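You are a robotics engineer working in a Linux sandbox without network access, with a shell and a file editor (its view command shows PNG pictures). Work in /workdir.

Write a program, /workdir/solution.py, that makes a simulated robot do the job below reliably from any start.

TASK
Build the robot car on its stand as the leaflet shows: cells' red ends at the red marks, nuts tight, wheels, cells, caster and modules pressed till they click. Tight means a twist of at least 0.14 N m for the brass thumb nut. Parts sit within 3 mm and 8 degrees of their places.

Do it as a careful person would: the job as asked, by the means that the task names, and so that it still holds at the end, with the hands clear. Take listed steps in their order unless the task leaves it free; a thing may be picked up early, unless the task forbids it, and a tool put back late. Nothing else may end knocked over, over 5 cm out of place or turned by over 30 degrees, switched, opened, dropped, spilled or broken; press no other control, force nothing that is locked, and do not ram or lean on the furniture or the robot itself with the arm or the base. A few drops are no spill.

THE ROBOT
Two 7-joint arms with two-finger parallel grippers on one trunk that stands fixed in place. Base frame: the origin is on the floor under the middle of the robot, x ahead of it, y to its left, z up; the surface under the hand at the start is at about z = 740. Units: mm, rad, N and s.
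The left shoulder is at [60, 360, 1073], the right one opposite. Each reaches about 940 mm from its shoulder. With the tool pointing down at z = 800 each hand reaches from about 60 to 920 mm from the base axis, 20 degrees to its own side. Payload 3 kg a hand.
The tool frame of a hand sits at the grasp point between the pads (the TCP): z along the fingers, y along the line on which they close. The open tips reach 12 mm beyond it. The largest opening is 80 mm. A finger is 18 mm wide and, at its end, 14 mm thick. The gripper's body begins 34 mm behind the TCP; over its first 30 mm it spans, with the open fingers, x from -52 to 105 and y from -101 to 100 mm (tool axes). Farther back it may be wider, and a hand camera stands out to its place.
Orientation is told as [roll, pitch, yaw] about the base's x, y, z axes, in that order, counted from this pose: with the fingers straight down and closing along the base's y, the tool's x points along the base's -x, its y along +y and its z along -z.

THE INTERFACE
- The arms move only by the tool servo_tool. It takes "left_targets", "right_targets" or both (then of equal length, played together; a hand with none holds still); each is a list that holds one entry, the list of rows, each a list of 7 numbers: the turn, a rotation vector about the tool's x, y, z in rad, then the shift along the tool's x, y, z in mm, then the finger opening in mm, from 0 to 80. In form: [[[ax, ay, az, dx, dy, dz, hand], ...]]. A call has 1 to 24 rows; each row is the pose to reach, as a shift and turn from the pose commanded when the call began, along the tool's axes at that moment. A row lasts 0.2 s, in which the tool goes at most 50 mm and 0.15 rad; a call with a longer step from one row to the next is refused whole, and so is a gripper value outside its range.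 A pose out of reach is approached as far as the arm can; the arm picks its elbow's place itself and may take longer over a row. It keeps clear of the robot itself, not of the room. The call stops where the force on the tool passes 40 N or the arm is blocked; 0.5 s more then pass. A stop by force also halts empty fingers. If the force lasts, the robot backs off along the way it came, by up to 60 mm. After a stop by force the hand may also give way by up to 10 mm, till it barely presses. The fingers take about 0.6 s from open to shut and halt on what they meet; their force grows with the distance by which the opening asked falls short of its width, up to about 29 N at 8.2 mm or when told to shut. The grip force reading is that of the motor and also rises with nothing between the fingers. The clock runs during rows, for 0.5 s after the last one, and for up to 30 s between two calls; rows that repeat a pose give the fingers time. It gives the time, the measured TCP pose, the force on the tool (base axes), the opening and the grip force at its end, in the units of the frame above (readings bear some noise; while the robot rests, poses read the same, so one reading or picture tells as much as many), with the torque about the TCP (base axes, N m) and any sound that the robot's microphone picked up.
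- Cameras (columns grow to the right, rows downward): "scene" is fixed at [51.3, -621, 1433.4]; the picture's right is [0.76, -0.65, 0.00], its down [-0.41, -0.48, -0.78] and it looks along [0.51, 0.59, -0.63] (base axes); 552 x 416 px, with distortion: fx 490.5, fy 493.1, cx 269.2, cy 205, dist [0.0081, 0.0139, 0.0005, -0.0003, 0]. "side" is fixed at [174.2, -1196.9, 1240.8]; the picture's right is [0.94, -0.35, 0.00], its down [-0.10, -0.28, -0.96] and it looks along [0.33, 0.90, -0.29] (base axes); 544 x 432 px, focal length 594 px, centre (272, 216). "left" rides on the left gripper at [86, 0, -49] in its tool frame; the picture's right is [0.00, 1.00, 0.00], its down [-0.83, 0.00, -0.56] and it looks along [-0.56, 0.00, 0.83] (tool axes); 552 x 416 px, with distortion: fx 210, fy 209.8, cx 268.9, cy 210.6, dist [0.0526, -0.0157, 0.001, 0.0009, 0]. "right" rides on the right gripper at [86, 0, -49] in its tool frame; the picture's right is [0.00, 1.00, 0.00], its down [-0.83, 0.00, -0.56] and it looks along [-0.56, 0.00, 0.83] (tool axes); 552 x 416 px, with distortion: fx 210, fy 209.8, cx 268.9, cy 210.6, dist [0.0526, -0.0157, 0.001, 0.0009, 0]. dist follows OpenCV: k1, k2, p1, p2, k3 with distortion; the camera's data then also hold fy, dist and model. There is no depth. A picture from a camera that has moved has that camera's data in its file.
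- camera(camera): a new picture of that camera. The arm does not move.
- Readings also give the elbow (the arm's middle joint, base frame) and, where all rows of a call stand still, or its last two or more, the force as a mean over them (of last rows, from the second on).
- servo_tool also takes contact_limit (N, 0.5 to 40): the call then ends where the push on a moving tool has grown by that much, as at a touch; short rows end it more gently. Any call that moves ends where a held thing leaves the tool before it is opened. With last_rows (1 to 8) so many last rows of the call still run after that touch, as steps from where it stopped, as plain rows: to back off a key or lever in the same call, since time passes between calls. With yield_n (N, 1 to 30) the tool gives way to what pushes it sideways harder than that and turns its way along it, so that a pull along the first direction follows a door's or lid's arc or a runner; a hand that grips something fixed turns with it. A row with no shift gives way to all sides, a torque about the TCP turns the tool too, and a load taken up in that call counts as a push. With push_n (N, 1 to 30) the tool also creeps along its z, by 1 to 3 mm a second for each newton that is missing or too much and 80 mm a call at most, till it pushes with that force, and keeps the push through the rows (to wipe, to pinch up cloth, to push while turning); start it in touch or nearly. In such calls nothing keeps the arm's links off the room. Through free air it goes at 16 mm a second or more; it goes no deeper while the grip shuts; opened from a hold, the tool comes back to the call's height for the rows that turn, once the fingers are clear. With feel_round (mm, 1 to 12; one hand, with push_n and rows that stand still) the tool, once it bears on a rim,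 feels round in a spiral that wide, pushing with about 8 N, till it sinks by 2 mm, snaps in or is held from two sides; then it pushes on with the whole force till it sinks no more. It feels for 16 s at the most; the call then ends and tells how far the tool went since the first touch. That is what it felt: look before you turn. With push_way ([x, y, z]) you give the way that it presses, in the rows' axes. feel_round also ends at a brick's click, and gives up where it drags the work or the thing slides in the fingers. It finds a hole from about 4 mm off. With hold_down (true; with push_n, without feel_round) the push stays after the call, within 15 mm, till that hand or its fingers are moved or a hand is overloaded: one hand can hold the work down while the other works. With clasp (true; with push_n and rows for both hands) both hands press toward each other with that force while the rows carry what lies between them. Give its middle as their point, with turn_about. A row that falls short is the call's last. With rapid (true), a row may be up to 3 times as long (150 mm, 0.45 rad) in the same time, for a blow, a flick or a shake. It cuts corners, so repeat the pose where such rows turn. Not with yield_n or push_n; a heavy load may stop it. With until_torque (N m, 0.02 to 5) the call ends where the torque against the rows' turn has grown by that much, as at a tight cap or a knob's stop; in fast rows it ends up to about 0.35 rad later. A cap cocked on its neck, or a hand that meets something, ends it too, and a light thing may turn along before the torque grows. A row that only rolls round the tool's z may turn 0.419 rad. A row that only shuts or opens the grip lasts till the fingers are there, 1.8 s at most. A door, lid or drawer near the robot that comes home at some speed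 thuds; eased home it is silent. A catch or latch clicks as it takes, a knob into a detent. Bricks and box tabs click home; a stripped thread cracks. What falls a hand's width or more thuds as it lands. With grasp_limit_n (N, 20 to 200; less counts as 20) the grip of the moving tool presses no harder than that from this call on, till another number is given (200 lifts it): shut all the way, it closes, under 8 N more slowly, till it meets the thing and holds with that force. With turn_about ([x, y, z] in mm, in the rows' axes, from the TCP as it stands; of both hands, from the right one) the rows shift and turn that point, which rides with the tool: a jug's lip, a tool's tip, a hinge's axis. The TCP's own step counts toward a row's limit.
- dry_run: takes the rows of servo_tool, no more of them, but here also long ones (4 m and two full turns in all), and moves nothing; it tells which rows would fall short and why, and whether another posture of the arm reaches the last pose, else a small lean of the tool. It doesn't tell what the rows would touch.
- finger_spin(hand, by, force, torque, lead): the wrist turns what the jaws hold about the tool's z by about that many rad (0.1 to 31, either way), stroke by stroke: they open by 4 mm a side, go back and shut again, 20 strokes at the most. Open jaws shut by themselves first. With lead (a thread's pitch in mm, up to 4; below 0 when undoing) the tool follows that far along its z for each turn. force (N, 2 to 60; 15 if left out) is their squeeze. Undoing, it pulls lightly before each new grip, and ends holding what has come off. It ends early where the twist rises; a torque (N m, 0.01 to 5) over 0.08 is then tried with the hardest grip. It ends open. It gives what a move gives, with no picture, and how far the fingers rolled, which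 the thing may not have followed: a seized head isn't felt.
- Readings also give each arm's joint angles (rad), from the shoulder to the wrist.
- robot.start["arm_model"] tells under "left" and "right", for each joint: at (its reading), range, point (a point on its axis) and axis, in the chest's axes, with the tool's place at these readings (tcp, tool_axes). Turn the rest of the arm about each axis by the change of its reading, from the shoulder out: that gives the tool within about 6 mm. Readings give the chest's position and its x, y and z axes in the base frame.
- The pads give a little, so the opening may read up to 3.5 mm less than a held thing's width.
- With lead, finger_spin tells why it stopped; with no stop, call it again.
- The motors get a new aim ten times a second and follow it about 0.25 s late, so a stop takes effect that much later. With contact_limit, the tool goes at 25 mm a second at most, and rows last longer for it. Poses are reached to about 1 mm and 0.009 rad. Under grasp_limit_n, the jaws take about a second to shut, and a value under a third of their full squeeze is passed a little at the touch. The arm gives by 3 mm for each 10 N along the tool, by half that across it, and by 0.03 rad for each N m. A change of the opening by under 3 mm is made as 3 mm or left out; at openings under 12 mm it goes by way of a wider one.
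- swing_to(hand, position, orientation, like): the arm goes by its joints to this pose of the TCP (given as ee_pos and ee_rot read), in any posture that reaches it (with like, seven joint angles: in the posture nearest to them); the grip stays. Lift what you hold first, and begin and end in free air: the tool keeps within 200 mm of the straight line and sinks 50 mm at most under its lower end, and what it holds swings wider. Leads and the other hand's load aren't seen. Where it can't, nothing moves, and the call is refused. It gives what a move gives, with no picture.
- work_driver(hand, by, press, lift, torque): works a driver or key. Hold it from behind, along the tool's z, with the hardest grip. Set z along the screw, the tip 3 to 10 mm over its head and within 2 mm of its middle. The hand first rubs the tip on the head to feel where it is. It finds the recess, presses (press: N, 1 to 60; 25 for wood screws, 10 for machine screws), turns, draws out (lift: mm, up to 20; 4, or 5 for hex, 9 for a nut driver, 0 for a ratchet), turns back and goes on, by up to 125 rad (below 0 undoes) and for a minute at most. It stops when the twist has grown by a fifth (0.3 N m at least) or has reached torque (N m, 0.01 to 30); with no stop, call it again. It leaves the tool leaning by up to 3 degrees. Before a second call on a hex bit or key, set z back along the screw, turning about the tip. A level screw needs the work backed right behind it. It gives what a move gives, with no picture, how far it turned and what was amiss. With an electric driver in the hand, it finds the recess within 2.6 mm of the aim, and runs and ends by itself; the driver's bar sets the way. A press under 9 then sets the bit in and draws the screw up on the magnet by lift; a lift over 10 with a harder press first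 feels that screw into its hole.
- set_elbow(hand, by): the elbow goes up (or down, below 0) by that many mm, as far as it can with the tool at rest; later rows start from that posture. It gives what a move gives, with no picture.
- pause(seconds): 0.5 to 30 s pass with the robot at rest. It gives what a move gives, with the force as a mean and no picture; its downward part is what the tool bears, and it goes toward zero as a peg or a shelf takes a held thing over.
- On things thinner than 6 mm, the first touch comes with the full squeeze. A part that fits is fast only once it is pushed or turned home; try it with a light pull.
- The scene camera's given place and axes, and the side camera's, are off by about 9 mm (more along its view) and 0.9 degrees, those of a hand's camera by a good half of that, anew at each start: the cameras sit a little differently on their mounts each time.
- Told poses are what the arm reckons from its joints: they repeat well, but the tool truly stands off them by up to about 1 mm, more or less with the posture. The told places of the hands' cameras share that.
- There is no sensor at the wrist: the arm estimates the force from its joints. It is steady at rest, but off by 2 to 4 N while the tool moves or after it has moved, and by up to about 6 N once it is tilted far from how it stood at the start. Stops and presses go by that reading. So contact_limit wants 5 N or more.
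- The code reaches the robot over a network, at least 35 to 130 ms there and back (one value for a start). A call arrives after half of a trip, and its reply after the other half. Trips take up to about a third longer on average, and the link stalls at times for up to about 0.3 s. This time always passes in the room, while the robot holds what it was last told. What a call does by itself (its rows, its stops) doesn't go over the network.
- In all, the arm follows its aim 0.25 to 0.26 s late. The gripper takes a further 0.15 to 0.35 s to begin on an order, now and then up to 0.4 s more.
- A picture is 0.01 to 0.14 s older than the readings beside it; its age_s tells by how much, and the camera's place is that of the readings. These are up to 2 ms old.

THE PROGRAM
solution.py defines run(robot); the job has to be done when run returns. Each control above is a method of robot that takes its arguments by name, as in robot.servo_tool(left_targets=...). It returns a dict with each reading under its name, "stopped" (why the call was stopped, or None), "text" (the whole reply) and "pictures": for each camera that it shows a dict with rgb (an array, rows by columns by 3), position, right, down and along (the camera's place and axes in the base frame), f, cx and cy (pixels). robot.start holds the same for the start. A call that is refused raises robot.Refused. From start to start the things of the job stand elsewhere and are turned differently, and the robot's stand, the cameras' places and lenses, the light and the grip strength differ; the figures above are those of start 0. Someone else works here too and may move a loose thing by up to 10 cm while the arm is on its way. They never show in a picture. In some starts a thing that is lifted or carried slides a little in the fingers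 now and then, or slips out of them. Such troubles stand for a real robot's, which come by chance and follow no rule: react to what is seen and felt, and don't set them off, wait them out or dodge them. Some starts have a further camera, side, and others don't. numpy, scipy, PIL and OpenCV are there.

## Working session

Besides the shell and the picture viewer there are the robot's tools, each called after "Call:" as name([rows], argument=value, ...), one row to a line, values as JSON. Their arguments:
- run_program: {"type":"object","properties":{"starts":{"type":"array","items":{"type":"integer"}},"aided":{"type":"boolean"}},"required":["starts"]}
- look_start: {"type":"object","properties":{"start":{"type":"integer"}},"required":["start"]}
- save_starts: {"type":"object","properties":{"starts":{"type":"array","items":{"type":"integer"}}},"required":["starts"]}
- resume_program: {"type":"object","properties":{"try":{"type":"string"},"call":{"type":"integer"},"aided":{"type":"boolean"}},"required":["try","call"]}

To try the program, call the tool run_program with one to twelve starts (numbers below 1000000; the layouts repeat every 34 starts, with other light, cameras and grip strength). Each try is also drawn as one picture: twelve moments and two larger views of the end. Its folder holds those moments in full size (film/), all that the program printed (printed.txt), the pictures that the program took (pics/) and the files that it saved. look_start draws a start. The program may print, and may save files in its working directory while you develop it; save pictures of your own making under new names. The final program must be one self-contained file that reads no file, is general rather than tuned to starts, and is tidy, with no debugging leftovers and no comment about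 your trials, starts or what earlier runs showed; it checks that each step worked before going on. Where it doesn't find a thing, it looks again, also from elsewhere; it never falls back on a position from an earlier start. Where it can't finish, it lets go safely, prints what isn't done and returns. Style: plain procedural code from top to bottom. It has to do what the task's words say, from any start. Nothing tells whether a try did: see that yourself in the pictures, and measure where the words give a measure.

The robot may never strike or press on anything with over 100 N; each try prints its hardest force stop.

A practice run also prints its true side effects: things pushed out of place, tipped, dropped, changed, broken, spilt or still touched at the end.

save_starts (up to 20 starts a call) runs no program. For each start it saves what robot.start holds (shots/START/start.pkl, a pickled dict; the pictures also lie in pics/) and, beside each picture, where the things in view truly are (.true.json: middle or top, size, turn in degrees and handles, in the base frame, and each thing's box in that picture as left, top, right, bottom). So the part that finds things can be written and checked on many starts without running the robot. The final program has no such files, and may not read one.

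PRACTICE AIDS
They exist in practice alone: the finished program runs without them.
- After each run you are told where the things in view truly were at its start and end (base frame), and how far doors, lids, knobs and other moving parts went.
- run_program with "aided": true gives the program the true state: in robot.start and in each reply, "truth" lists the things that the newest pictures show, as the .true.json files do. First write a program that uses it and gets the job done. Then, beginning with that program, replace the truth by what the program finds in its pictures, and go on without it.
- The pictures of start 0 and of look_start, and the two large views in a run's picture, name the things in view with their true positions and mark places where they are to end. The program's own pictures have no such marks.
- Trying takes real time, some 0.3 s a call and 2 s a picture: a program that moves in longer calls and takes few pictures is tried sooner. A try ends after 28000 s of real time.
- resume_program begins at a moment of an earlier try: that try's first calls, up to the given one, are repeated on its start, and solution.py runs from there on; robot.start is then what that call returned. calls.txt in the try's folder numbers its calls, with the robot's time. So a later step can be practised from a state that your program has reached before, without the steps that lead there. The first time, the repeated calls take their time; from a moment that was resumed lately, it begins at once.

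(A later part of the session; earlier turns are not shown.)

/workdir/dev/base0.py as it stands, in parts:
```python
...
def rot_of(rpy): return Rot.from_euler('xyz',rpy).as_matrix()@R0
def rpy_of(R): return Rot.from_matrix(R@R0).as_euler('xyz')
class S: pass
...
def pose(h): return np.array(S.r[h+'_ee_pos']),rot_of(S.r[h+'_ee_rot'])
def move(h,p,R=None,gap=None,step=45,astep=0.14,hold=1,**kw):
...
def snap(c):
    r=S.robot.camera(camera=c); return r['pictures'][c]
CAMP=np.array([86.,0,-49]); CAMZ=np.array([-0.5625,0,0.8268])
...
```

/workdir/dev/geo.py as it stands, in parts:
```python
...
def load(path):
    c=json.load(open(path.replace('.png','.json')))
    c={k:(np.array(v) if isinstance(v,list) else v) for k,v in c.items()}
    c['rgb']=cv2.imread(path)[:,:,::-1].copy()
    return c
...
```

Call:
run_program(starts=[0])

```text
start 0: the program ran to its end; ended at 32 s after 35 calls; force stops 0; side effects: none; picture: runs/004_start0/film.png
truly, at the start (base frame, mm): gear motor middle [509.0, 393.0, 751.0], turned -29.0 degrees; gear motor middle [622.0, -168.0, 751.0], turned 16.0 degrees; upper deck middle [671.0, 167.0, 762.0], turned -92.0 degrees; lithium cell middle [651.0, 301.0, 757.0], turned -120.0 degrees; lithium cell middle [486.0, 182.0, 749.0], turned -47.0 degrees; ball caster middle [709.0, 360.0, 754.0], turned -132.0 degrees; car wheel middle [618.0, 413.0, 750.0], turned -81.0 degrees; car wheel middle [756.0, -125.0, 750.0], turned 114.0 degrees; brass thumb nut middle [706.0, -212.0, 747.0], turned -146.0 degrees; brass thumb nut middle [781.0, -240.0, 747.0], turned -72.0 degrees; car controller middle [680.0, -402.0, 747.0], turned 130.0 degrees; steering servo middle [531.0, -298.0, 747.0], turned -123.0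 degrees; headlamp middle [476.0, -17.0, 746.0], turned 101.0 degrees; headlamp middle [871.0, -324.0, 746.0], turned -173.0 degrees; car buzzer middle [479.0, -348.0, 747.0], turned -18.0 degrees; radio module middle [863.0, -267.0, 744.0], turned 8.0 degrees
truly, at the end (base frame, mm): gear motor middle [509.0, 393.0, 751.0], turned -29.0 degrees; gear motor middle [622.0, -168.0, 751.0], turned 16.0 degrees; upper deck middle [671.0, 167.0, 762.0], turned -92.0 degrees; lithium cell middle [651.0, 301.0, 757.0], turned -120.0 degrees; lithium cell middle [486.0, 182.0, 749.0], turned -47.0 degrees; ball caster middle [709.0, 360.0, 754.0], turned -132.0 degrees; car wheel middle [618.0, 413.0, 750.0], turned -81.0 degrees; car wheel middle [756.0, -125.0, 750.0], turned 114.0 degrees; brass thumb nut middle [706.0, -212.0, 747.0], turned -146.0 degrees; brass thumb nut middle [781.0, -240.0, 747.0], turned -72.0 degrees; car controller middle [680.0, -402.0, 747.0], turned 130.0 degrees; steering servo middle [531.0, -298.0, 747.0], turned -123.0 degrees; headlamp middle [476.0, -17.0, 746.0], turned 101.0 degrees; headlamp middle [871.0, -324.0, 746.0], turned -173.0 degrees; car buzzer middle [479.0, -348.0, 747.0], turned -18.0 degrees; radio module middle [863.0, -267.0, 744.0], turned 8.0 degrees
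```

```bash
cd /workdir; ls runs/004_start0/pics/*.png | xargs -n1 basename | tr '\n' ' '; python3 -c "
import cv2,numpy as np,glob
fs=sorted(glob.glob('runs/004_start0/pics/*_right.png'))[1:13]
ims=[cv2.imread(f)[::-1,::-1][130:330,170:400] for f in fs]
ims=ims[:4]+ims[4:8][::-1]+ims[8:]
ims=[cv2.resize(i,None,fx=3,fy=3,interpolation=cv2.INTER_LANCZOS4) for i in ims]
cv2.imwrite(f'v/a.png',np.vstack([np.hstack(ims[i*3:i*3+3]) for i in range(2)]))
cv2.imwrite(f'v/b.png',np.vstack([np.hstack(ims[i*3:i*3+3]) for i in range(2,4)]))
"
```

```text
000_left.png 000_right.png 000_scene.png 000_side.png 003_right.png 006_right.png 008_right.png 010_right.png 012_right.png 015_right.png 017_right.png 019_right.png 021_right.png 023_right.png 026_right.png 028_right.png 033_right.png 034_scene.png 035_side.png 037_right.png 040_right.png 
```

View /workdir/v/a.png

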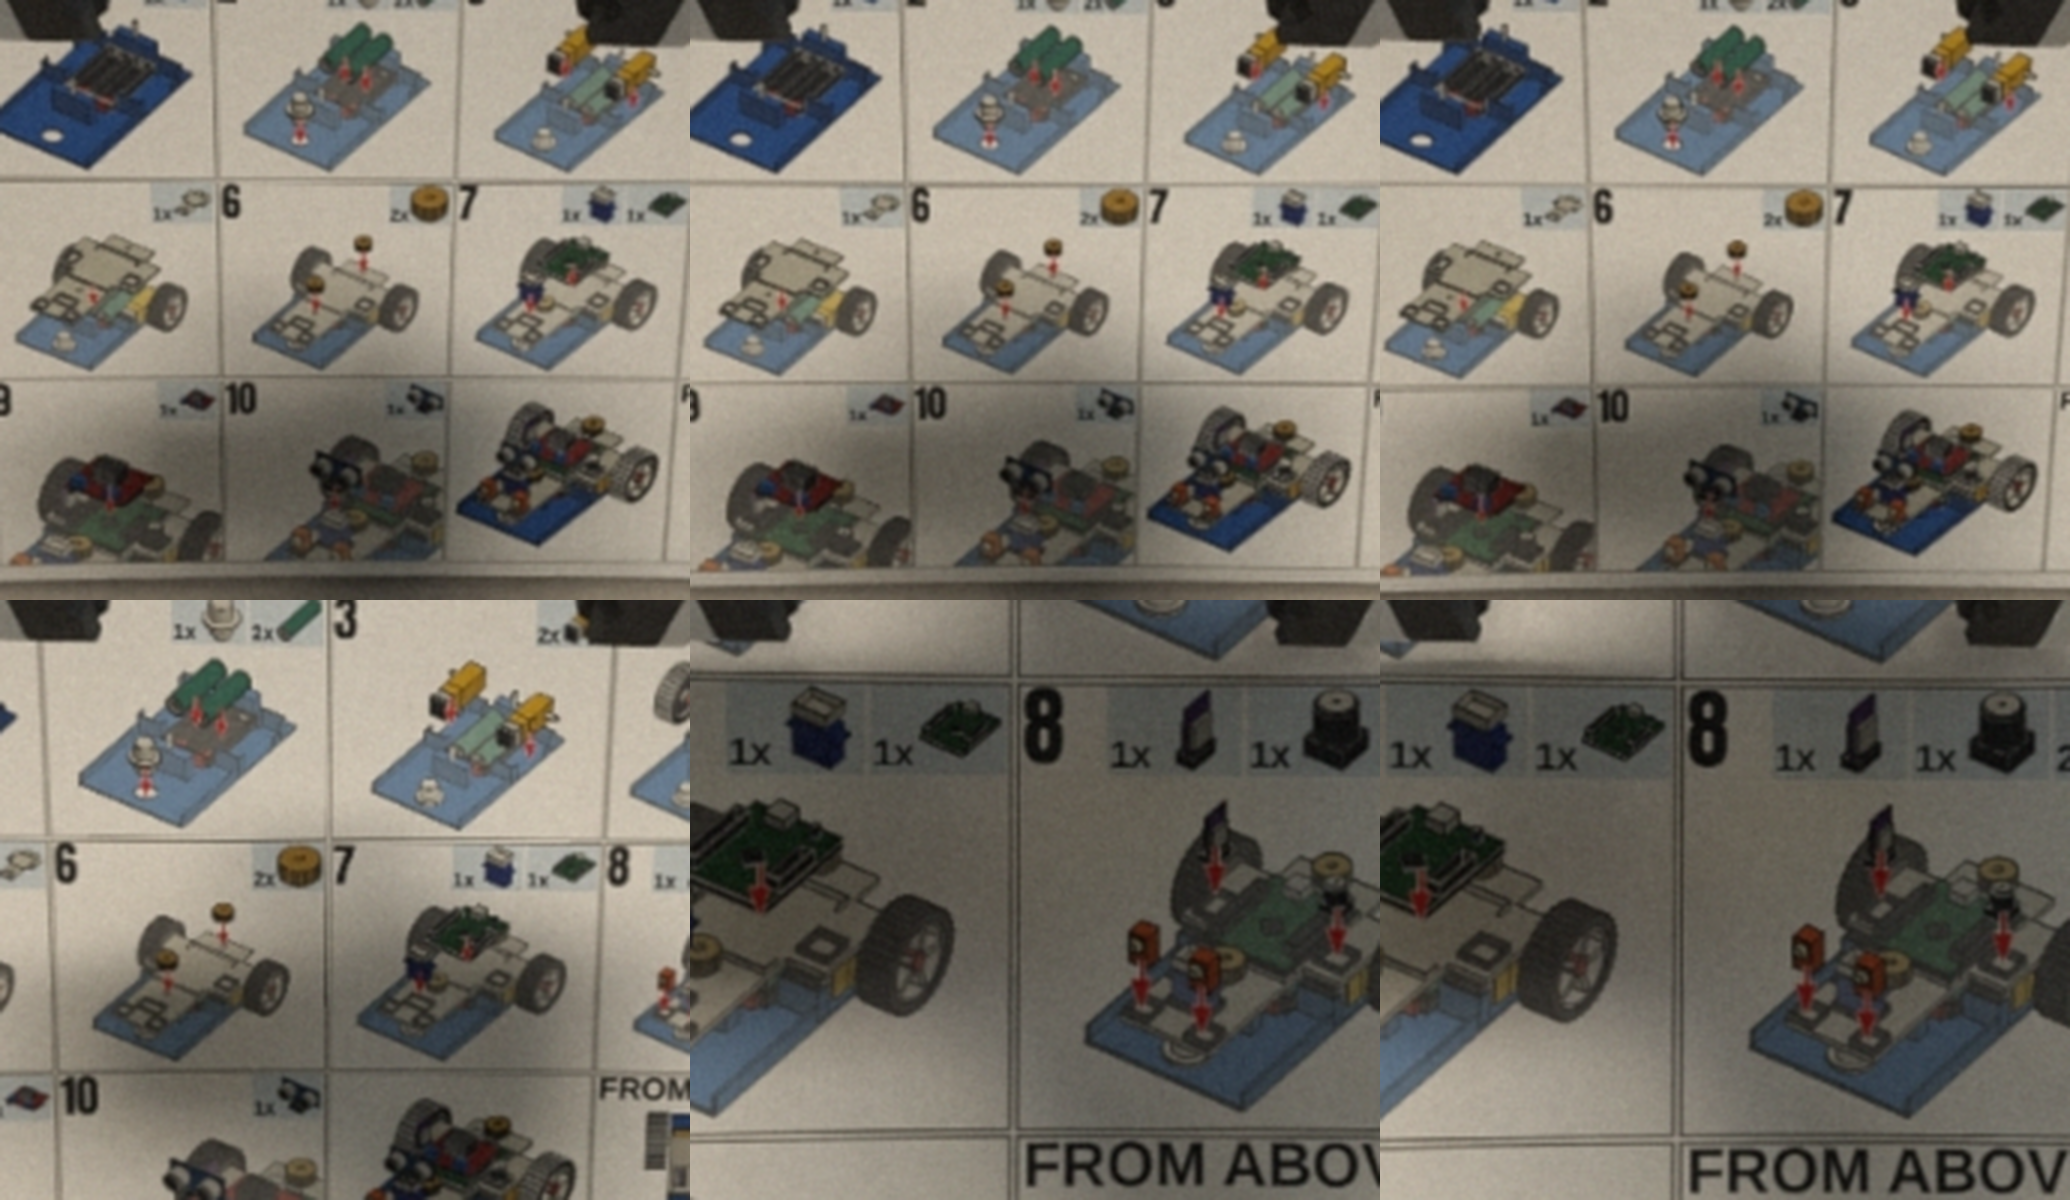

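View /workdir/v/b.png

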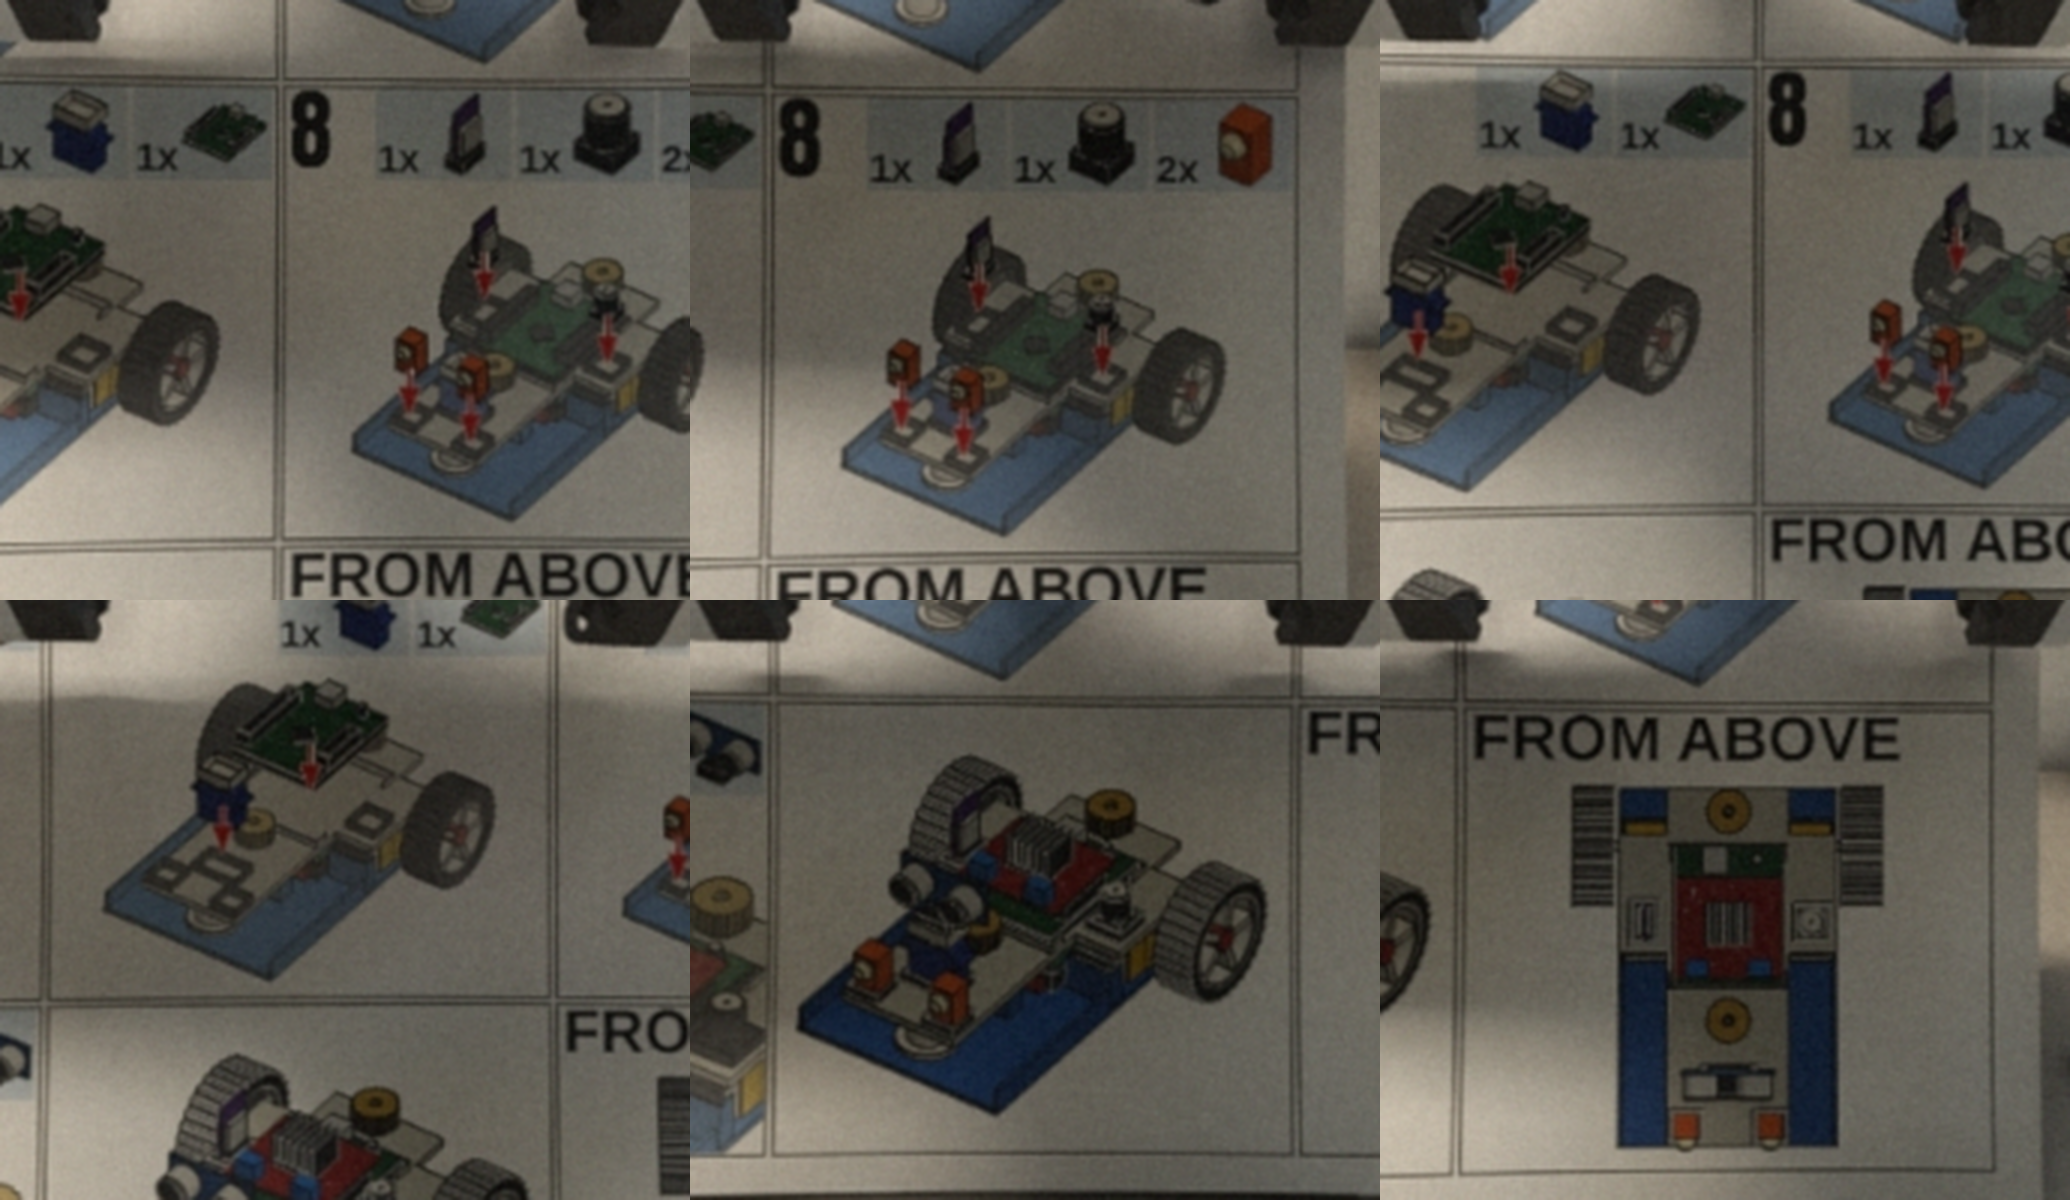

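```bash
cd /workdir; cat runs/004_start0/printed.txt; python3 -c "
import cv2,numpy as np,glob
ims=[cv2.imread(f'runs/004_start0/pics/{c}.png')[::-1,::-1] for c in ('033_right','037_right','040_right')]+[cv2.resize(cv2.imread('runs/004_start0/pics/035_side.png')[40:248,130:406],(552,416))]
ims=[cv2.resize(i,None,fx=1.5,fy=1.5,interpolation=cv2.INTER_LANCZOS4) for i in ims]
cv2.imwrite(f'v/a.png',np.vstack([np.hstack(ims[i*2:i*2+2]) for i in range(2)]))
"; for f in runs/004_start0/pics/0{03,06,08,10,12,15,17,19,21,23,26,28,33}_right.json; do cut -c1-140 $f; echo; done
```

```text
{"position": [714.9, 31.5, 1046.7], "right": [0.0, 1.0, -0.0006], "down": [0.6229, 0.0005, 0.7823], "along": [0.7823, -0.0004, -0.6229], "f"

{"position": [716.0, 31.0, 1046.6], "right": [-0.0003, 1.0, 0.0014], "down": [0.6201, -0.001, 0.7845], "along": [0.7845, 0.0011, -0.6201], "

{"position": [717.9, 28.2, 1045.7], "right": [-0.0002, 1.0, 0.0022], "down": [0.6193, -0.0016, 0.7851], "along": [0.7851, 0.0015, -0.6193], 

{"position": [751.9, -22.7, 1035.0], "right": [-0.0042, 1.0, -0.0016], "down": [0.5863, 0.0038, 0.8101], "along": [0.8101, 0.0024, -0.5863],

{"position": [820.1, -169.4, 934.6], "right": [0.0033, 1.0, -0.0014], "down": [0.4998, -0.0004, 0.8662], "along": [0.8662, -0.0036, -0.4998]

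{"position": [817.8, -131.7, 933.2], "right": [0.0036, 1.0, -0.0019], "down": [0.4994, -0.0002, 0.8664], "along": [0.8664, -0.004, -0.4994],

{"position": [816.9, -128.3, 933.4], "right": [0.0036, 1.0, -0.0017], "down": [0.4994, -0.0004, 0.8664], "along": [0.8664, -0.004, -0.4994],

{"position": [815.5, -123.1, 933.8], "right": [0.003, 1.0, -0.0013], "down": [0.4987, -0.0003, 0.8668], "along": [0.8668, -0.0033, -0.4987],

{"position": [812.1, -112.3, 930.7], "right": [0.0023, 1.0, 0.001], "down": [0.4981, -0.002, 0.8671], "along": [0.8671, -0.0014, -0.4981], "

{"position": [800.5, -77.8, 913.0], "right": [0.0025, 1.0, 0.0009], "down": [0.4977, -0.0021, 0.8674], "along": [0.8674, -0.0017, -0.4977], 

{"position": [774.5, -69.7, 860.5], "right": [-0.0047, 1.0, 0.0012], "down": [0.4987, 0.0013, 0.8667], "along": [0.8667, 0.0046, -0.4987], "

{"position": [777.6, -169.1, 860.3], "right": [0.0018, 1.0, -0.0001], "down": [0.4975, -0.0009, 0.8674], "along": [0.8674, -0.0016, -0.4975]

{"position": [599.9, -278.7, 958.1], "right": [-1.0, 0.0028, -0.0027], "down": [-0.0026, 0.0246, 0.9997], "along": [0.0029, 0.9997, -0.0246]
```

View /workdir/v/a.png

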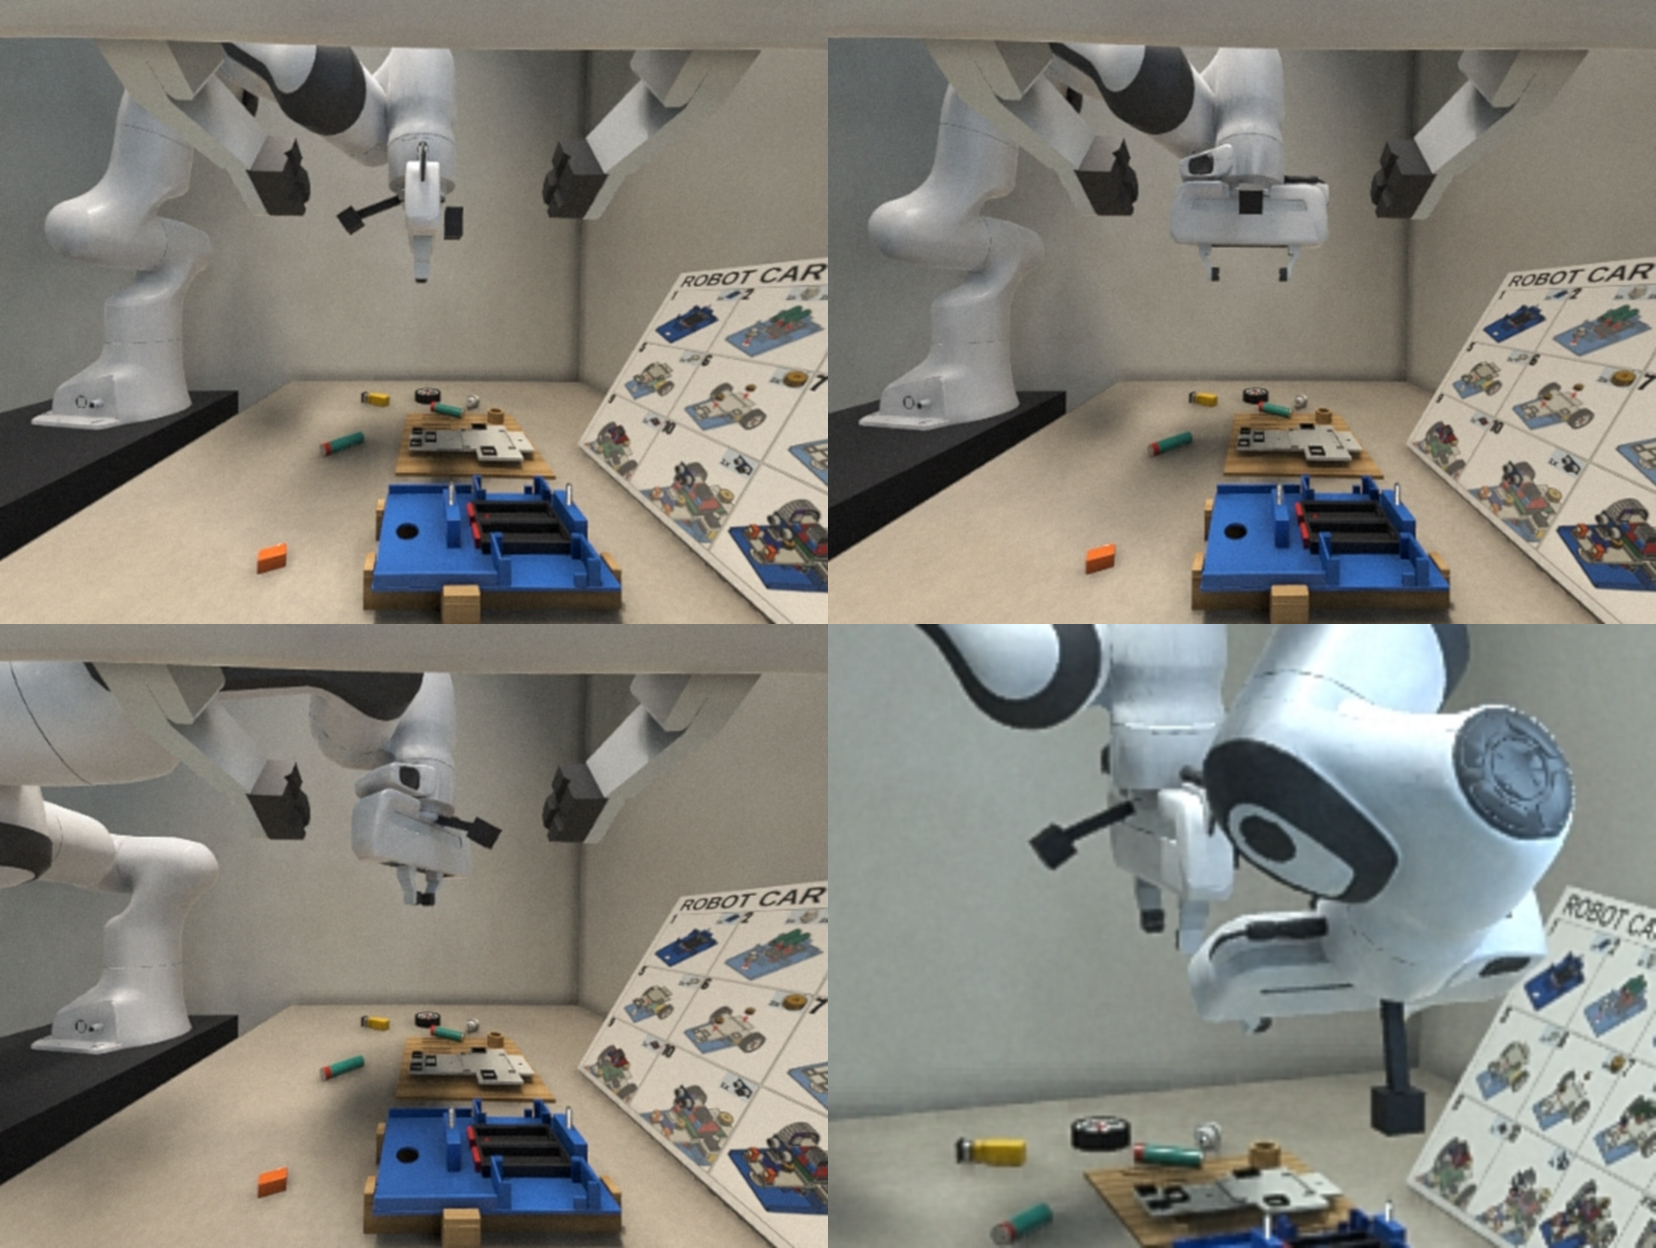

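```bash
cd /workdir; python3 -c "
import cv2,numpy as np,pickle
for s in range(34):
    d=pickle.load(open(f'shots/{s}/start.pkl','rb'))
    o=[]
    for c in('left','right'):
        p=d['pictures'][c]; g=cv2.cvtColor(p['rgb'],cv2.COLOR_RGB2GRAY).astype(np.float32)
        a=cv2.GaussianBlur(g,(0,0),0.5);b=cv2.GaussianBlur(g,(0,0),2)
        m=lambda x:np.hypot(cv2.Sobel(x,5,1,0),cv2.Sobel(x,5,0,1))
        sh=np.percentile(m(a),99.5)/np.percentile(m(b),99.5)
        nz=np.median(np.abs(g-cv2.blur(g,(3,3))))
        o.append(f'{c} f={p[\"f\"]:.0f} sh={sh:.2f} nz={nz:.2f} mean={p[\"rgb\"].reshape(-1,3).mean(0).round()}')
    print(s,*o,d['left_ee_rot'],d['right_ee_rot'],np.round(d['right_ee_pos']),d['chest position'],len(d['pictures']))
"
```

```text
0 left f=210 sh=2.21 nz=0.89 mean=[147. 134. 116.] right f=210 sh=2.28 nz=1.11 mean=[144. 138. 125.] [0.0, 0.0, 0.0] [0.0, 0.0, 0.0] [ 524. -172. 1079.] [-0.1, 0.1, 1073.0] 4
1 left f=210 sh=2.39 nz=1.00 mean=[124. 122. 106.] right f=210 sh=2.64 nz=0.67 mean=[137. 132. 116.] [0.0, 0.0, 0.0] [-0.002, 0.002, -0.002] [ 501. -114. 1066.] [-0.0, -0.1, 1072.9] 4
2 left f=210 sh=2.23 nz=1.22 mean=[159. 146. 131.] right f=210 sh=2.16 nz=1.22 mean=[168. 159. 147.] [0.0, 0.0, 0.0] [0.0, 0.002, 0.002] [ 633. -230. 1006.] [-0.1, 0.1, 1073.1] 4
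3 left f=210 sh=2.38 nz=1.11 mean=[141. 126. 109.] right f=210 sh=2.06 nz=0.56 mean=[135. 130. 122.] [0.0, 0.0, 0.002] [0.0, 0.0, 0.0] [ 558. -132. 1056.] [-0.2, 0.1, 1073.0] 4
4 left f=210 sh=2.84 nz=0.89 mean=[108. 103.  92.] right f=210 sh=2.49 nz=1.00 mean=[122. 123. 115.] [0.0, 0.0, 0.0] [0.0, 0.0, 0.0] [ 517. -338. 1087.] [-0.1, -0.0, 1072.9] 4
5 left f=210 sh=1.99 nz=0.78 mean=[113. 110. 103.] right f=210 sh=2.68 nz=0.89 mean=[124. 118. 107.] [0.0, 0.001, 0.002] [0.0, 0.0, 0.0] [ 496. -182. 1008.] [-0.1, 0.0, 1073.1] 4
6 left f=210 sh=2.22 nz=0.56 mean=[128. 120. 111.] right f=210 sh=2.30 nz=1.00 mean=[163. 160. 151.] [0.0, 0.0, 0.0] [0.0, 0.0, 0.0] [ 608. -286. 1098.] [-0.1, -0.1, 1073.1] 4
7 left f=210 sh=2.24 nz=0.89 mean=[119. 109.  97.] right f=210 sh=2.31 nz=1.00 mean=[135. 128. 114.] [0.0, 0.0, 0.0] [0.0, 0.001, -0.002] [ 511. -169. 1048.] [0.1, -0.0, 1073.1] 4
8 left f=210 sh=2.14 nz=0.78 mean=[131. 121. 111.] right f=210 sh=1.95 nz=0.78 mean=[143. 134. 122.] [0.0, 0.0, 0.0] [0.0, 0.0, 0.0] [ 522. -281. 1042.] [-0.0, -0.1, 1073.0] 4
9 left f=210 sh=2.45 nz=1.00 mean=[123. 118. 105.] right f=210 sh=2.56 nz=0.78 mean=[120. 111.  98.] [0.0, 0.0, 0.0] [0.002, -0.002, -0.002] [ 654. -241. 1002.] [0.0, 0.0, 1073.0] 4
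10 left f=210 sh=2.30 nz=0.67 mean=[131. 121. 112.] right f=210 sh=2.64 nz=1.56 mean=[131. 128. 121.] [0.0, 0.0, 0.002] [-0.002, 0.0, 0.002] [ 619. -252. 1065.] [0.1, 0.0, 1072.9] 4
11 left f=210 sh=2.19 nz=0.56 mean=[137. 128. 117.] right f=210 sh=2.28 nz=1.11 mean=[137. 127. 118.] [0.0, 0.0, 0.0] [0.0, 0.0, 0.0] [ 588. -222. 1072.] [-0.0, 0.1, 1073.1] 4
12 left f=210 sh=2.29 nz=0.56 mean=[141. 127. 109.] right f=210 sh=2.32 nz=1.22 mean=[126. 123. 112.] [0.0, 0.0, 0.0] [0.0, 0.0, 0.0] [ 511. -283. 1023.] [0.1, 0.0, 1073.1] 4
13 left f=210 sh=2.54 nz=0.67 mean=[141. 132. 116.] right f=210 sh=2.12 nz=0.78 mean=[160. 148. 133.] [0.0, 0.0, 0.0] [0.0, 0.0, -0.002] [ 550. -314. 1058.] [0.1, 0.1, 1073.1] 4
14 left f=210 sh=2.43 nz=0.78 mean=[134. 122. 105.] right f=210 sh=2.05 nz=0.56 mean=[130. 126. 117.] [0.0, 0.0, 0.0] [0.0, -0.003, 0.0] [ 510. -184. 1092.] [-0.0, 0.1, 1072.8] 4
15 left f=210 sh=2.37 nz=0.67 mean=[161. 153. 141.] right f=210 sh=2.57 nz=1.56 mean=[153. 150. 139.] [0.0, 0.0, 0.0] [0.0, 0.0, 0.0] [ 604. -281. 1026.] [-0.1, -0.2, 1073.1] 4
16 left f=210 sh=2.26 nz=1.44 mean=[134. 121. 106.] right f=210 sh=2.35 nz=0.89 mean=[139. 130. 115.] [0.0, 0.0, 0.0] [0.0, 0.0, 0.002] [ 486. -214. 1038.] [-0.1, -0.2, 1073.1] 4
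17 left f=210 sh=2.05 nz=0.67 mean=[131. 123. 109.] right f=210 sh=2.41 nz=1.00 mean=[136. 134. 126.] [0.0, 0.0, 0.002] [0.001, 0.0, 0.0] [ 538. -300. 1056.] [-0.1, -0.0, 1073.1] 4
18 left f=210 sh=2.38 nz=0.56 mean=[131. 121. 106.] right f=210 sh=2.55 nz=0.67 mean=[133. 117. 101.] [0.0, 0.0, 0.0] [0.0, 0.0, 0.002] [ 499. -262. 1067.] [0.1, 0.1, 1073.1] 4
19 left f=210 sh=2.39 nz=1.22 mean=[137. 128. 119.] right f=210 sh=2.12 nz=1.00 mean=[148. 140. 131.] [0.0, 0.0, 0.0] [0.0, 0.0, -0.002] [ 537. -190. 1110.] [-0.1, 0.1, 1072.9] 4
20 left f=210 sh=2.42 nz=1.00 mean=[125. 111.  90.] right f=210 sh=2.55 nz=1.00 mean=[126. 114.  97.] [0.0, 0.002, 0.003] [0.0, 0.0, 0.0] [ 603. -178. 1071.] [0.1, 0.1, 1073.0] 4
21 left f=210 sh=2.69 nz=0.78 mean=[120. 116. 108.] right f=210 sh=1.76 nz=1.00 mean=[148. 149. 144.] [0.0, 0.0, 0.0] [0.0, 0.0, 0.001] [ 670. -155. 1017.] [0.0, 0.0, 1073.2] 4
22 left f=210 sh=2.40 nz=1.22 mean=[151. 134. 117.] right f=210 sh=2.51 nz=0.67 mean=[129. 126. 119.] [0.0, 0.0, 0.0] [0.0, 0.0, 0.0] [ 520. -212. 1020.] [0.0, 0.0, 1072.9] 4
23 left f=210 sh=2.52 nz=0.78 mean=[122. 116. 106.] right f=210 sh=2.37 nz=1.33 mean=[130. 129. 117.] [0.0, 0.002, 0.003] [0.0, 0.0, 0.0] [ 496. -207. 1094.] [-0.1, 0.1, 1073.0] 4
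24 left f=210 sh=2.31 nz=0.67 mean=[164. 151. 135.] right f=210 sh=2.03 nz=0.89 mean=[137. 136. 128.] [-0.002, 0.0, 0.0] [0.0, 0.0, 0.0] [ 559. -345. 1067.] [-0.3, 0.2, 1072.9] 4
25 left f=210 sh=1.97 nz=0.67 mean=[130. 119. 101.] right f=210 sh=2.16 nz=0.67 mean=[117. 114. 102.] [0.0, 0.0, 0.002] [0.0, 0.0, 0.0] [ 618. -298. 1107.] [0.1, -0.0, 1073.0] 4
26 left f=210 sh=2.02 nz=0.78 mean=[128. 118. 103.] right f=210 sh=2.10 nz=0.56 mean=[131. 121. 106.] [-0.002, 0.0, 0.0] [0.0, 0.0, 0.002] [ 509. -208. 1089.] [0.0, -0.1, 1073.0] 4
27 left f=210 sh=2.40 nz=0.89 mean=[151. 139. 119.] right f=210 sh=2.09 nz=1.11 mean=[122. 116.  99.] [0.0, 0.0, 0.002] [0.0, 0.0, 0.002] [ 510. -239. 1065.] [0.2, 0.0, 1073.0] 4
28 left f=210 sh=2.05 nz=1.33 mean=[123. 112.  95.] right f=210 sh=2.60 nz=0.78 mean=[148. 139. 122.] [0.002, 0.0, 0.0] [0.0, 0.0, 0.0] [ 491. -169. 1058.] [-0.0, -0.1, 1072.9] 4
29 left f=210 sh=2.07 nz=1.33 mean=[135. 121. 104.] right f=210 sh=2.48 nz=0.78 mean=[130. 120. 102.] [-0.002, 0.0, 0.002] [0.0, 0.0, 0.001] [ 589. -306. 1030.] [0.1, 0.0, 1073.0] 4
30 left f=210 sh=2.21 nz=0.89 mean=[150. 138. 124.] right f=210 sh=2.22 nz=0.67 mean=[164. 157. 139.] [-0.002, 0.0, 0.003] [0.0, 0.0, 0.0] [ 581. -325. 1003.] [0.1, -0.0, 1073.1] 4
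31 left f=210 sh=2.52 nz=0.78 mean=[144. 126. 104.] right f=210 sh=2.20 nz=1.44 mean=[138. 128. 108.] [0.0, 0.0, 0.0] [0.0, 0.0, 0.002] [ 481. -309. 1067.] [-0.1, -0.0, 1073.0] 4
32 left f=210 sh=1.90 nz=0.56 mean=[141. 127. 110.] right f=210 sh=2.35 nz=0.67 mean=[158. 149. 135.] [0.0, 0.002, 0.0] [0.0, 0.0, 0.0] [ 496. -274. 1076.] [-0.0, 0.0, 1073.2] 4
33 left f=210 sh=2.41 nz=0.56 mean=[164. 138. 118.] right f=210 sh=2.13 nz=0.56 mean=[149. 128. 114.] [0.0, 0.0, -0.002] [0.0, 0.0, 0.002] [ 488. -178. 1086.] [0.3, -0.0, 1073.1] 4
```

```bash
cd /workdir; cat > tab2.py <<'E'
import json,glob,collections,numpy as np
D=collections.defaultdict(list)
for s in range(34):
    T=json.load(open(f'shots/{s}/pics/000_scene.true.json'))['things']
    dk=[t for t in T if t['name']=='upper deck'][0]
    o=[]
    for t in T:
        c=np.array(t['centre'][:2]); dr=np.linalg.norm(c-[60,-360]); dl=np.linalg.norm(c-[60,360])
        if min(dr,dl)>770: o.append(f"{t['name'].split()[-1]}{tuple(map(int,c))}:{min(dr,dl):.0f}")
    print(s,len(T),'deck',dk['centre'][:2],dk['yaw'],*o)
E
python3 tab2.py
```

```text
0 16 deck [671.0, 167.0] -92.0 headlamp(871, -324):812 module(863, -267):808
1 16 deck [734.0, 252.0] -96.0 wheel(852, 469):799 nut(815, 28):825 nut(827, -120):804 buzzer(849, -63):843 module(857, -205):812
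2 16 deck [632.0, 88.0] -79.0 controller(783, -64):781
3 16 deck [676.0, 202.0] -112.0 nut(777, 36):787 nut(800, -39):807
4 16 deck [557.0, 136.0] -99.0 nut(786, -98):772 module(842, -376):782
5 16 deck [679.0, 96.0] -92.0
6 16 deck [647.0, 124.0] -90.0 wheel(847, 378):787 buzzer(875, -316):816 module(929, -310):870
7 16 deck [666.0, 243.0] -95.0 nut(772, -11):793 module(855, -282):799
8 16 deck [628.0, 185.0] -86.0 nut(818, -135):791 buzzer(840, -13):854 module(921, -342):861
9 16 deck [658.0, 258.0] -100.0 nut(817, -8):835 nut(834, -56):832 module(907, -177):867
10 16 deck [708.0, 162.0] -86.0
11 16 deck [636.0, 95.0] -107.0 servo(837, -377):777 buzzer(790, -32):800 module(895, -493):846
12 16 deck [701.0, 185.0] -88.0
13 16 deck [731.0, 88.0] -95.0 nut(850, -219):802 servo(840, -155):806 buzzer(823, -61):819
14 16 deck [555.0, 200.0] -87.0 nut(793, -66):790 nut(873, -215):826 headlamp(863, -387):803
15 16 deck [542.0, 104.0] -94.0 module(843, -392):784
16 16 deck [781.0, 163.0] -94.0 wheel(880, 411):822 wheel(807, -157):774 nut(879, -145):847 headlamp(899, -264):844 module(847, -256):794
17 16 deck [616.0, 145.0] -84.0 headlamp(921, -383):861
18 16 deck [750.0, 176.0] -97.0 wheel(818, -205):774 headlamp(819, -1):840 module(908, -406):849
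19 16 deck [757.0, 235.0] -84.0 caster(860, 429):803 nut(847, -20):857 controller(830, 49):830 headlamp(804, -150):773 module(922, -245):870
20 16 deck [677.0, 208.0] -102.0 nut(788, 27):801 nut(790, -81):781
21 16 deck [676.0, 207.0] -103.0 nut(787, -27):800 headlamp(781, -83):772
22 16 deck [704.0, 153.0] -95.0 nut(803, -50):805
23 16 deck [682.0, 204.0] -85.0 nut(779, 62):778
24 16 deck [732.0, 152.0] -87.0 wheel(881, 376):821 nut(822, -90):808 headlamp(859, -468):806 module(836, -242):785
25 16 deck [801.0, 99.0] -99.0 deck(801, 99):786 caster(837, 206):792 wheel(848, 410):790 nut(849, -209):803 nut(868, -285):811 servo(890, -537):849 headlamp(858, -380):798 headlamp(899, -174):859 module(933, -304):875
26 16 deck [693.0, 128.0] -101.0 nut(801, -88):789 headlamp(850, -273):795
27 16 deck [716.0, 131.0] -90.0 controller(934, -442):878
28 16 deck [687.0, 247.0] -88.0 controller(868, -291):811 buzzer(794, -50):797
29 16 deck [703.0, 163.0] -73.0 wheel(824, -198):781 nut(847, -58):843 nut(847, -265):793 servo(899, -447):843 module(928, -343):868
30 16 deck [623.0, 109.0] -114.0 wheel(942, 324):883 nut(890, -264):836 nut(843, -357):783 headlamp(915, -317):856 module(885, -473):833
31 16 deck [682.0, 114.0] -107.0
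32 16 deck [667.0, 131.0] -90.0
33 16 deck [636.0, 236.0] -94.0 wheel(838, 507):792 nut(784, -21):799 headlamp(910, -292):853 buzzer(867, -351):807 module(880, -252):827
```

```bash
cd /workdir; cat > dev/kin0.py <<'E'
def skew(v):
    return np.array([[0,-v[2],v[1]],[v[2],0,-v[0]],[-v[1],v[0],0.]])
def fk(h,q):
    m=S.robot.start['arm_model'][h] if 'arm_model' in S.robot.start else S.model[h]
    R=np.eye(3);t=np.array([0,0,1073.]);ax=[];pt=[]
    for a,p,q0,qi in zip(np.array(m['axis']),np.array(m['point']),m['at'],q):
        a=a/np.linalg.norm(a)
        ax.append(R@a);pt.append(R@p+t);K=skew(a);d=qi-q0
        Ri=np.eye(3)+np.sin(d)*K+(1-np.cos(d))*K@K
        t=t+R@(p-Ri@p);R=R@Ri
    return R@np.array(m['tcp'])+t,R@np.array(m['tool_axes']).T,np.array(ax),np.array(pt)
def ik(h,p,R,q,margin=0.08,iters=60):
    m=S.robot.start['arm_model'][h];lo,hi=np.array(m['range']).T;lo=lo+margin;hi=hi-margin;lo[3]=0.55
    q=np.array(q,float)
    for i in range(iters):
        pc,Rc,ax,pt=fk(h,q)
        e=np.r_[(p-pc)/300,Rot.from_matrix(R@Rc.T).as_rotvec()]
        if np.abs(e).max()<1e-3: return q
        J=np.r_[np.cross(ax,pc-pt).T/300,ax.T]
        for k in range(2):
            dq=J.T@np.linalg.solve(J@J.T+1e-3*np.eye(6),e)
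            bad=((q<=lo)&(dq<0))|((q>=hi)&(dq>0))
            if not bad.any():break
            J[:,bad]=0
        q=np.clip(q+dq*min(1,0.4/np.abs(dq).max()),lo,hi)
    return None
def seed(h,p,yaw):
    s=1 if h=='right' else -1
    az=np.arctan2(p[1]+360*s,p[0]-60)
    q7=(s*(az-yaw)+0.785+np.pi)%(2*np.pi)-np.pi-0.785
    return np.array([s*az,0.4,0,1.9,0,0.85,np.clip(q7,-3.5,1.95)])
def swing(h,p,R,yaw):
    q=ik(h,np.array(p),R,seed(h,p,yaw))
    if q is None: return False
    try:
        S.r=S.robot.swing_to(hand=h,position=[float(v) for v in p],orientation=[float(v) for v in rpy_of(R)],like=[float(v) for v in q])
    except S.robot.Refused as e:
        print('refused',e); return False
    print('swing',np.round(q,2),S.r[h+'_joint angles'],np.round(pose(h)[0]-p,1),S.r['t'],S.r['stopped'])
    return True
def keep(name,h,cam=None):
    p=snap(cam or h); p['tool']=pose(h); p['q']=S.r[h+'_joint angles']; p['gap']=S.r[h+'_finger_gap']; p['hand']=h
    S.n=getattr(S,'n',0)+1
    pickle.dump(p,open(f'{S.n:03d}_{name}.pkl','wb'))
    return p
def orbit(h,name,t,views):
    s=1 if h=='right' else -1
    az=np.arctan2(t[1]+360*s,t[0]-60)
    for dy,pitch,dist in views:
        yaw=az+s*np.radians(dy);R=rot_of([0,np.radians(pitch),yaw])
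        p=np.array(t)-dist*R@CAMZ-R@CAMP
        q=ik(h,p,R,seed(h,p,yaw))
        if q is None: print('no ik',name,dy,pitch); continue
        p0,Ra=pose(h)
        far=np.linalg.norm(p-p0)>130 or Rot.from_matrix(Ra.T@R).magnitude()>1.7
        if far:
            move(h,[p0[0],p0[1],max(p0[2],900)])
            if not swing(h,[p[0],p[1],max(p[2],900)],R,yaw): continue
        move(h,p,R,hold=2)
        print(name,dy,pitch,np.round(pose(h)[0]-p,1),np.round(q,2),S.r[h+'_joint angles'])
        keep(name,h)
E
python3 -c "
import cv2,numpy as np
ims=[cv2.resize(cv2.imread(f'shots/{s}/pics/000_{c}.png'),None,fx=1.5,fy=1.5) for s,c in((5,'right'),(4,'left'))]
cv2.imwrite('v/a.png',np.hstack(ims))"; python3 -c "
import json
for s in (5,4):
  for t in json.load(open(f'shots/{s}/pics/000_scene.true.json'))['things']: print(s,t['name'],t['centre'],t['yaw'],t['tilt'])"
```

```text
5 gear motor [589.0, 325.0, 751.0] 17.0 90
5 gear motor [553.0, -253.0, 751.0] -3.0 90
5 upper deck [679.0, 96.0, 762.0] -92.0 0
5 lithium cell [506.0, 236.0, 749.0] 10.0 0
5 lithium cell [683.0, 180.0, 756.0] 107.0 12
5 ball caster [745.0, 203.0, 765.0] -92.0 0
5 car wheel [754.0, 384.0, 750.0] -170.0 0
5 car wheel [660.0, -264.0, 750.0] -124.0 0
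5 brass thumb nut [695.0, -160.0, 747.0] 48.0 0
5 brass thumb nut [696.0, -390.0, 747.0] 152.0 0
5 car controller [358.0, -358.0, 747.0] -12.0 0
5 steering servo [431.0, -298.0, 747.0] -43.0 85
5 headlamp [577.0, -169.0, 746.0] 2.0 90
5 headlamp [486.0, -381.0, 746.0] -99.0 90
5 car buzzer [764.0, -418.0, 747.0] -174.0 90
5 radio module [785.0, -303.0, 744.0] -30.0 95
4 gear motor [643.0, 350.0, 751.0] -2.0 90
4 gear motor [568.0, -222.0, 751.0] -17.0 90
4 upper deck [557.0, 136.0, 762.0] -99.0 0
4 lithium cell [533.0, 270.0, 755.0] -99.0 3
4 lithium cell [526.0, 226.0, 755.0] -99.0 3
4 ball caster [629.0, 296.0, 754.0] 89.0 109
4 car wheel [787.0, 328.0, 750.0] 98.0 0
4 car wheel [680.0, -173.0, 750.0] -107.0 0
4 brass thumb nut [786.0, -98.0, 747.0] -94.0 0
4 brass thumb nut [811.0, -255.0, 747.0] 130.0 0
4 car controller [471.0, -145.0, 747.0] 124.0 0
4 steering servo [708.0, -300.0, 747.0] 58.0 85
4 headlamp [606.0, -463.0, 746.0] 24.0 90
4 headlamp [796.0, -305.0, 746.0] 176.0 90
4 car buzzer [646.0, -377.0, 747.0] -127.0 90
4 radio module [842.0, -376.0, 744.0] 65.0 95
```

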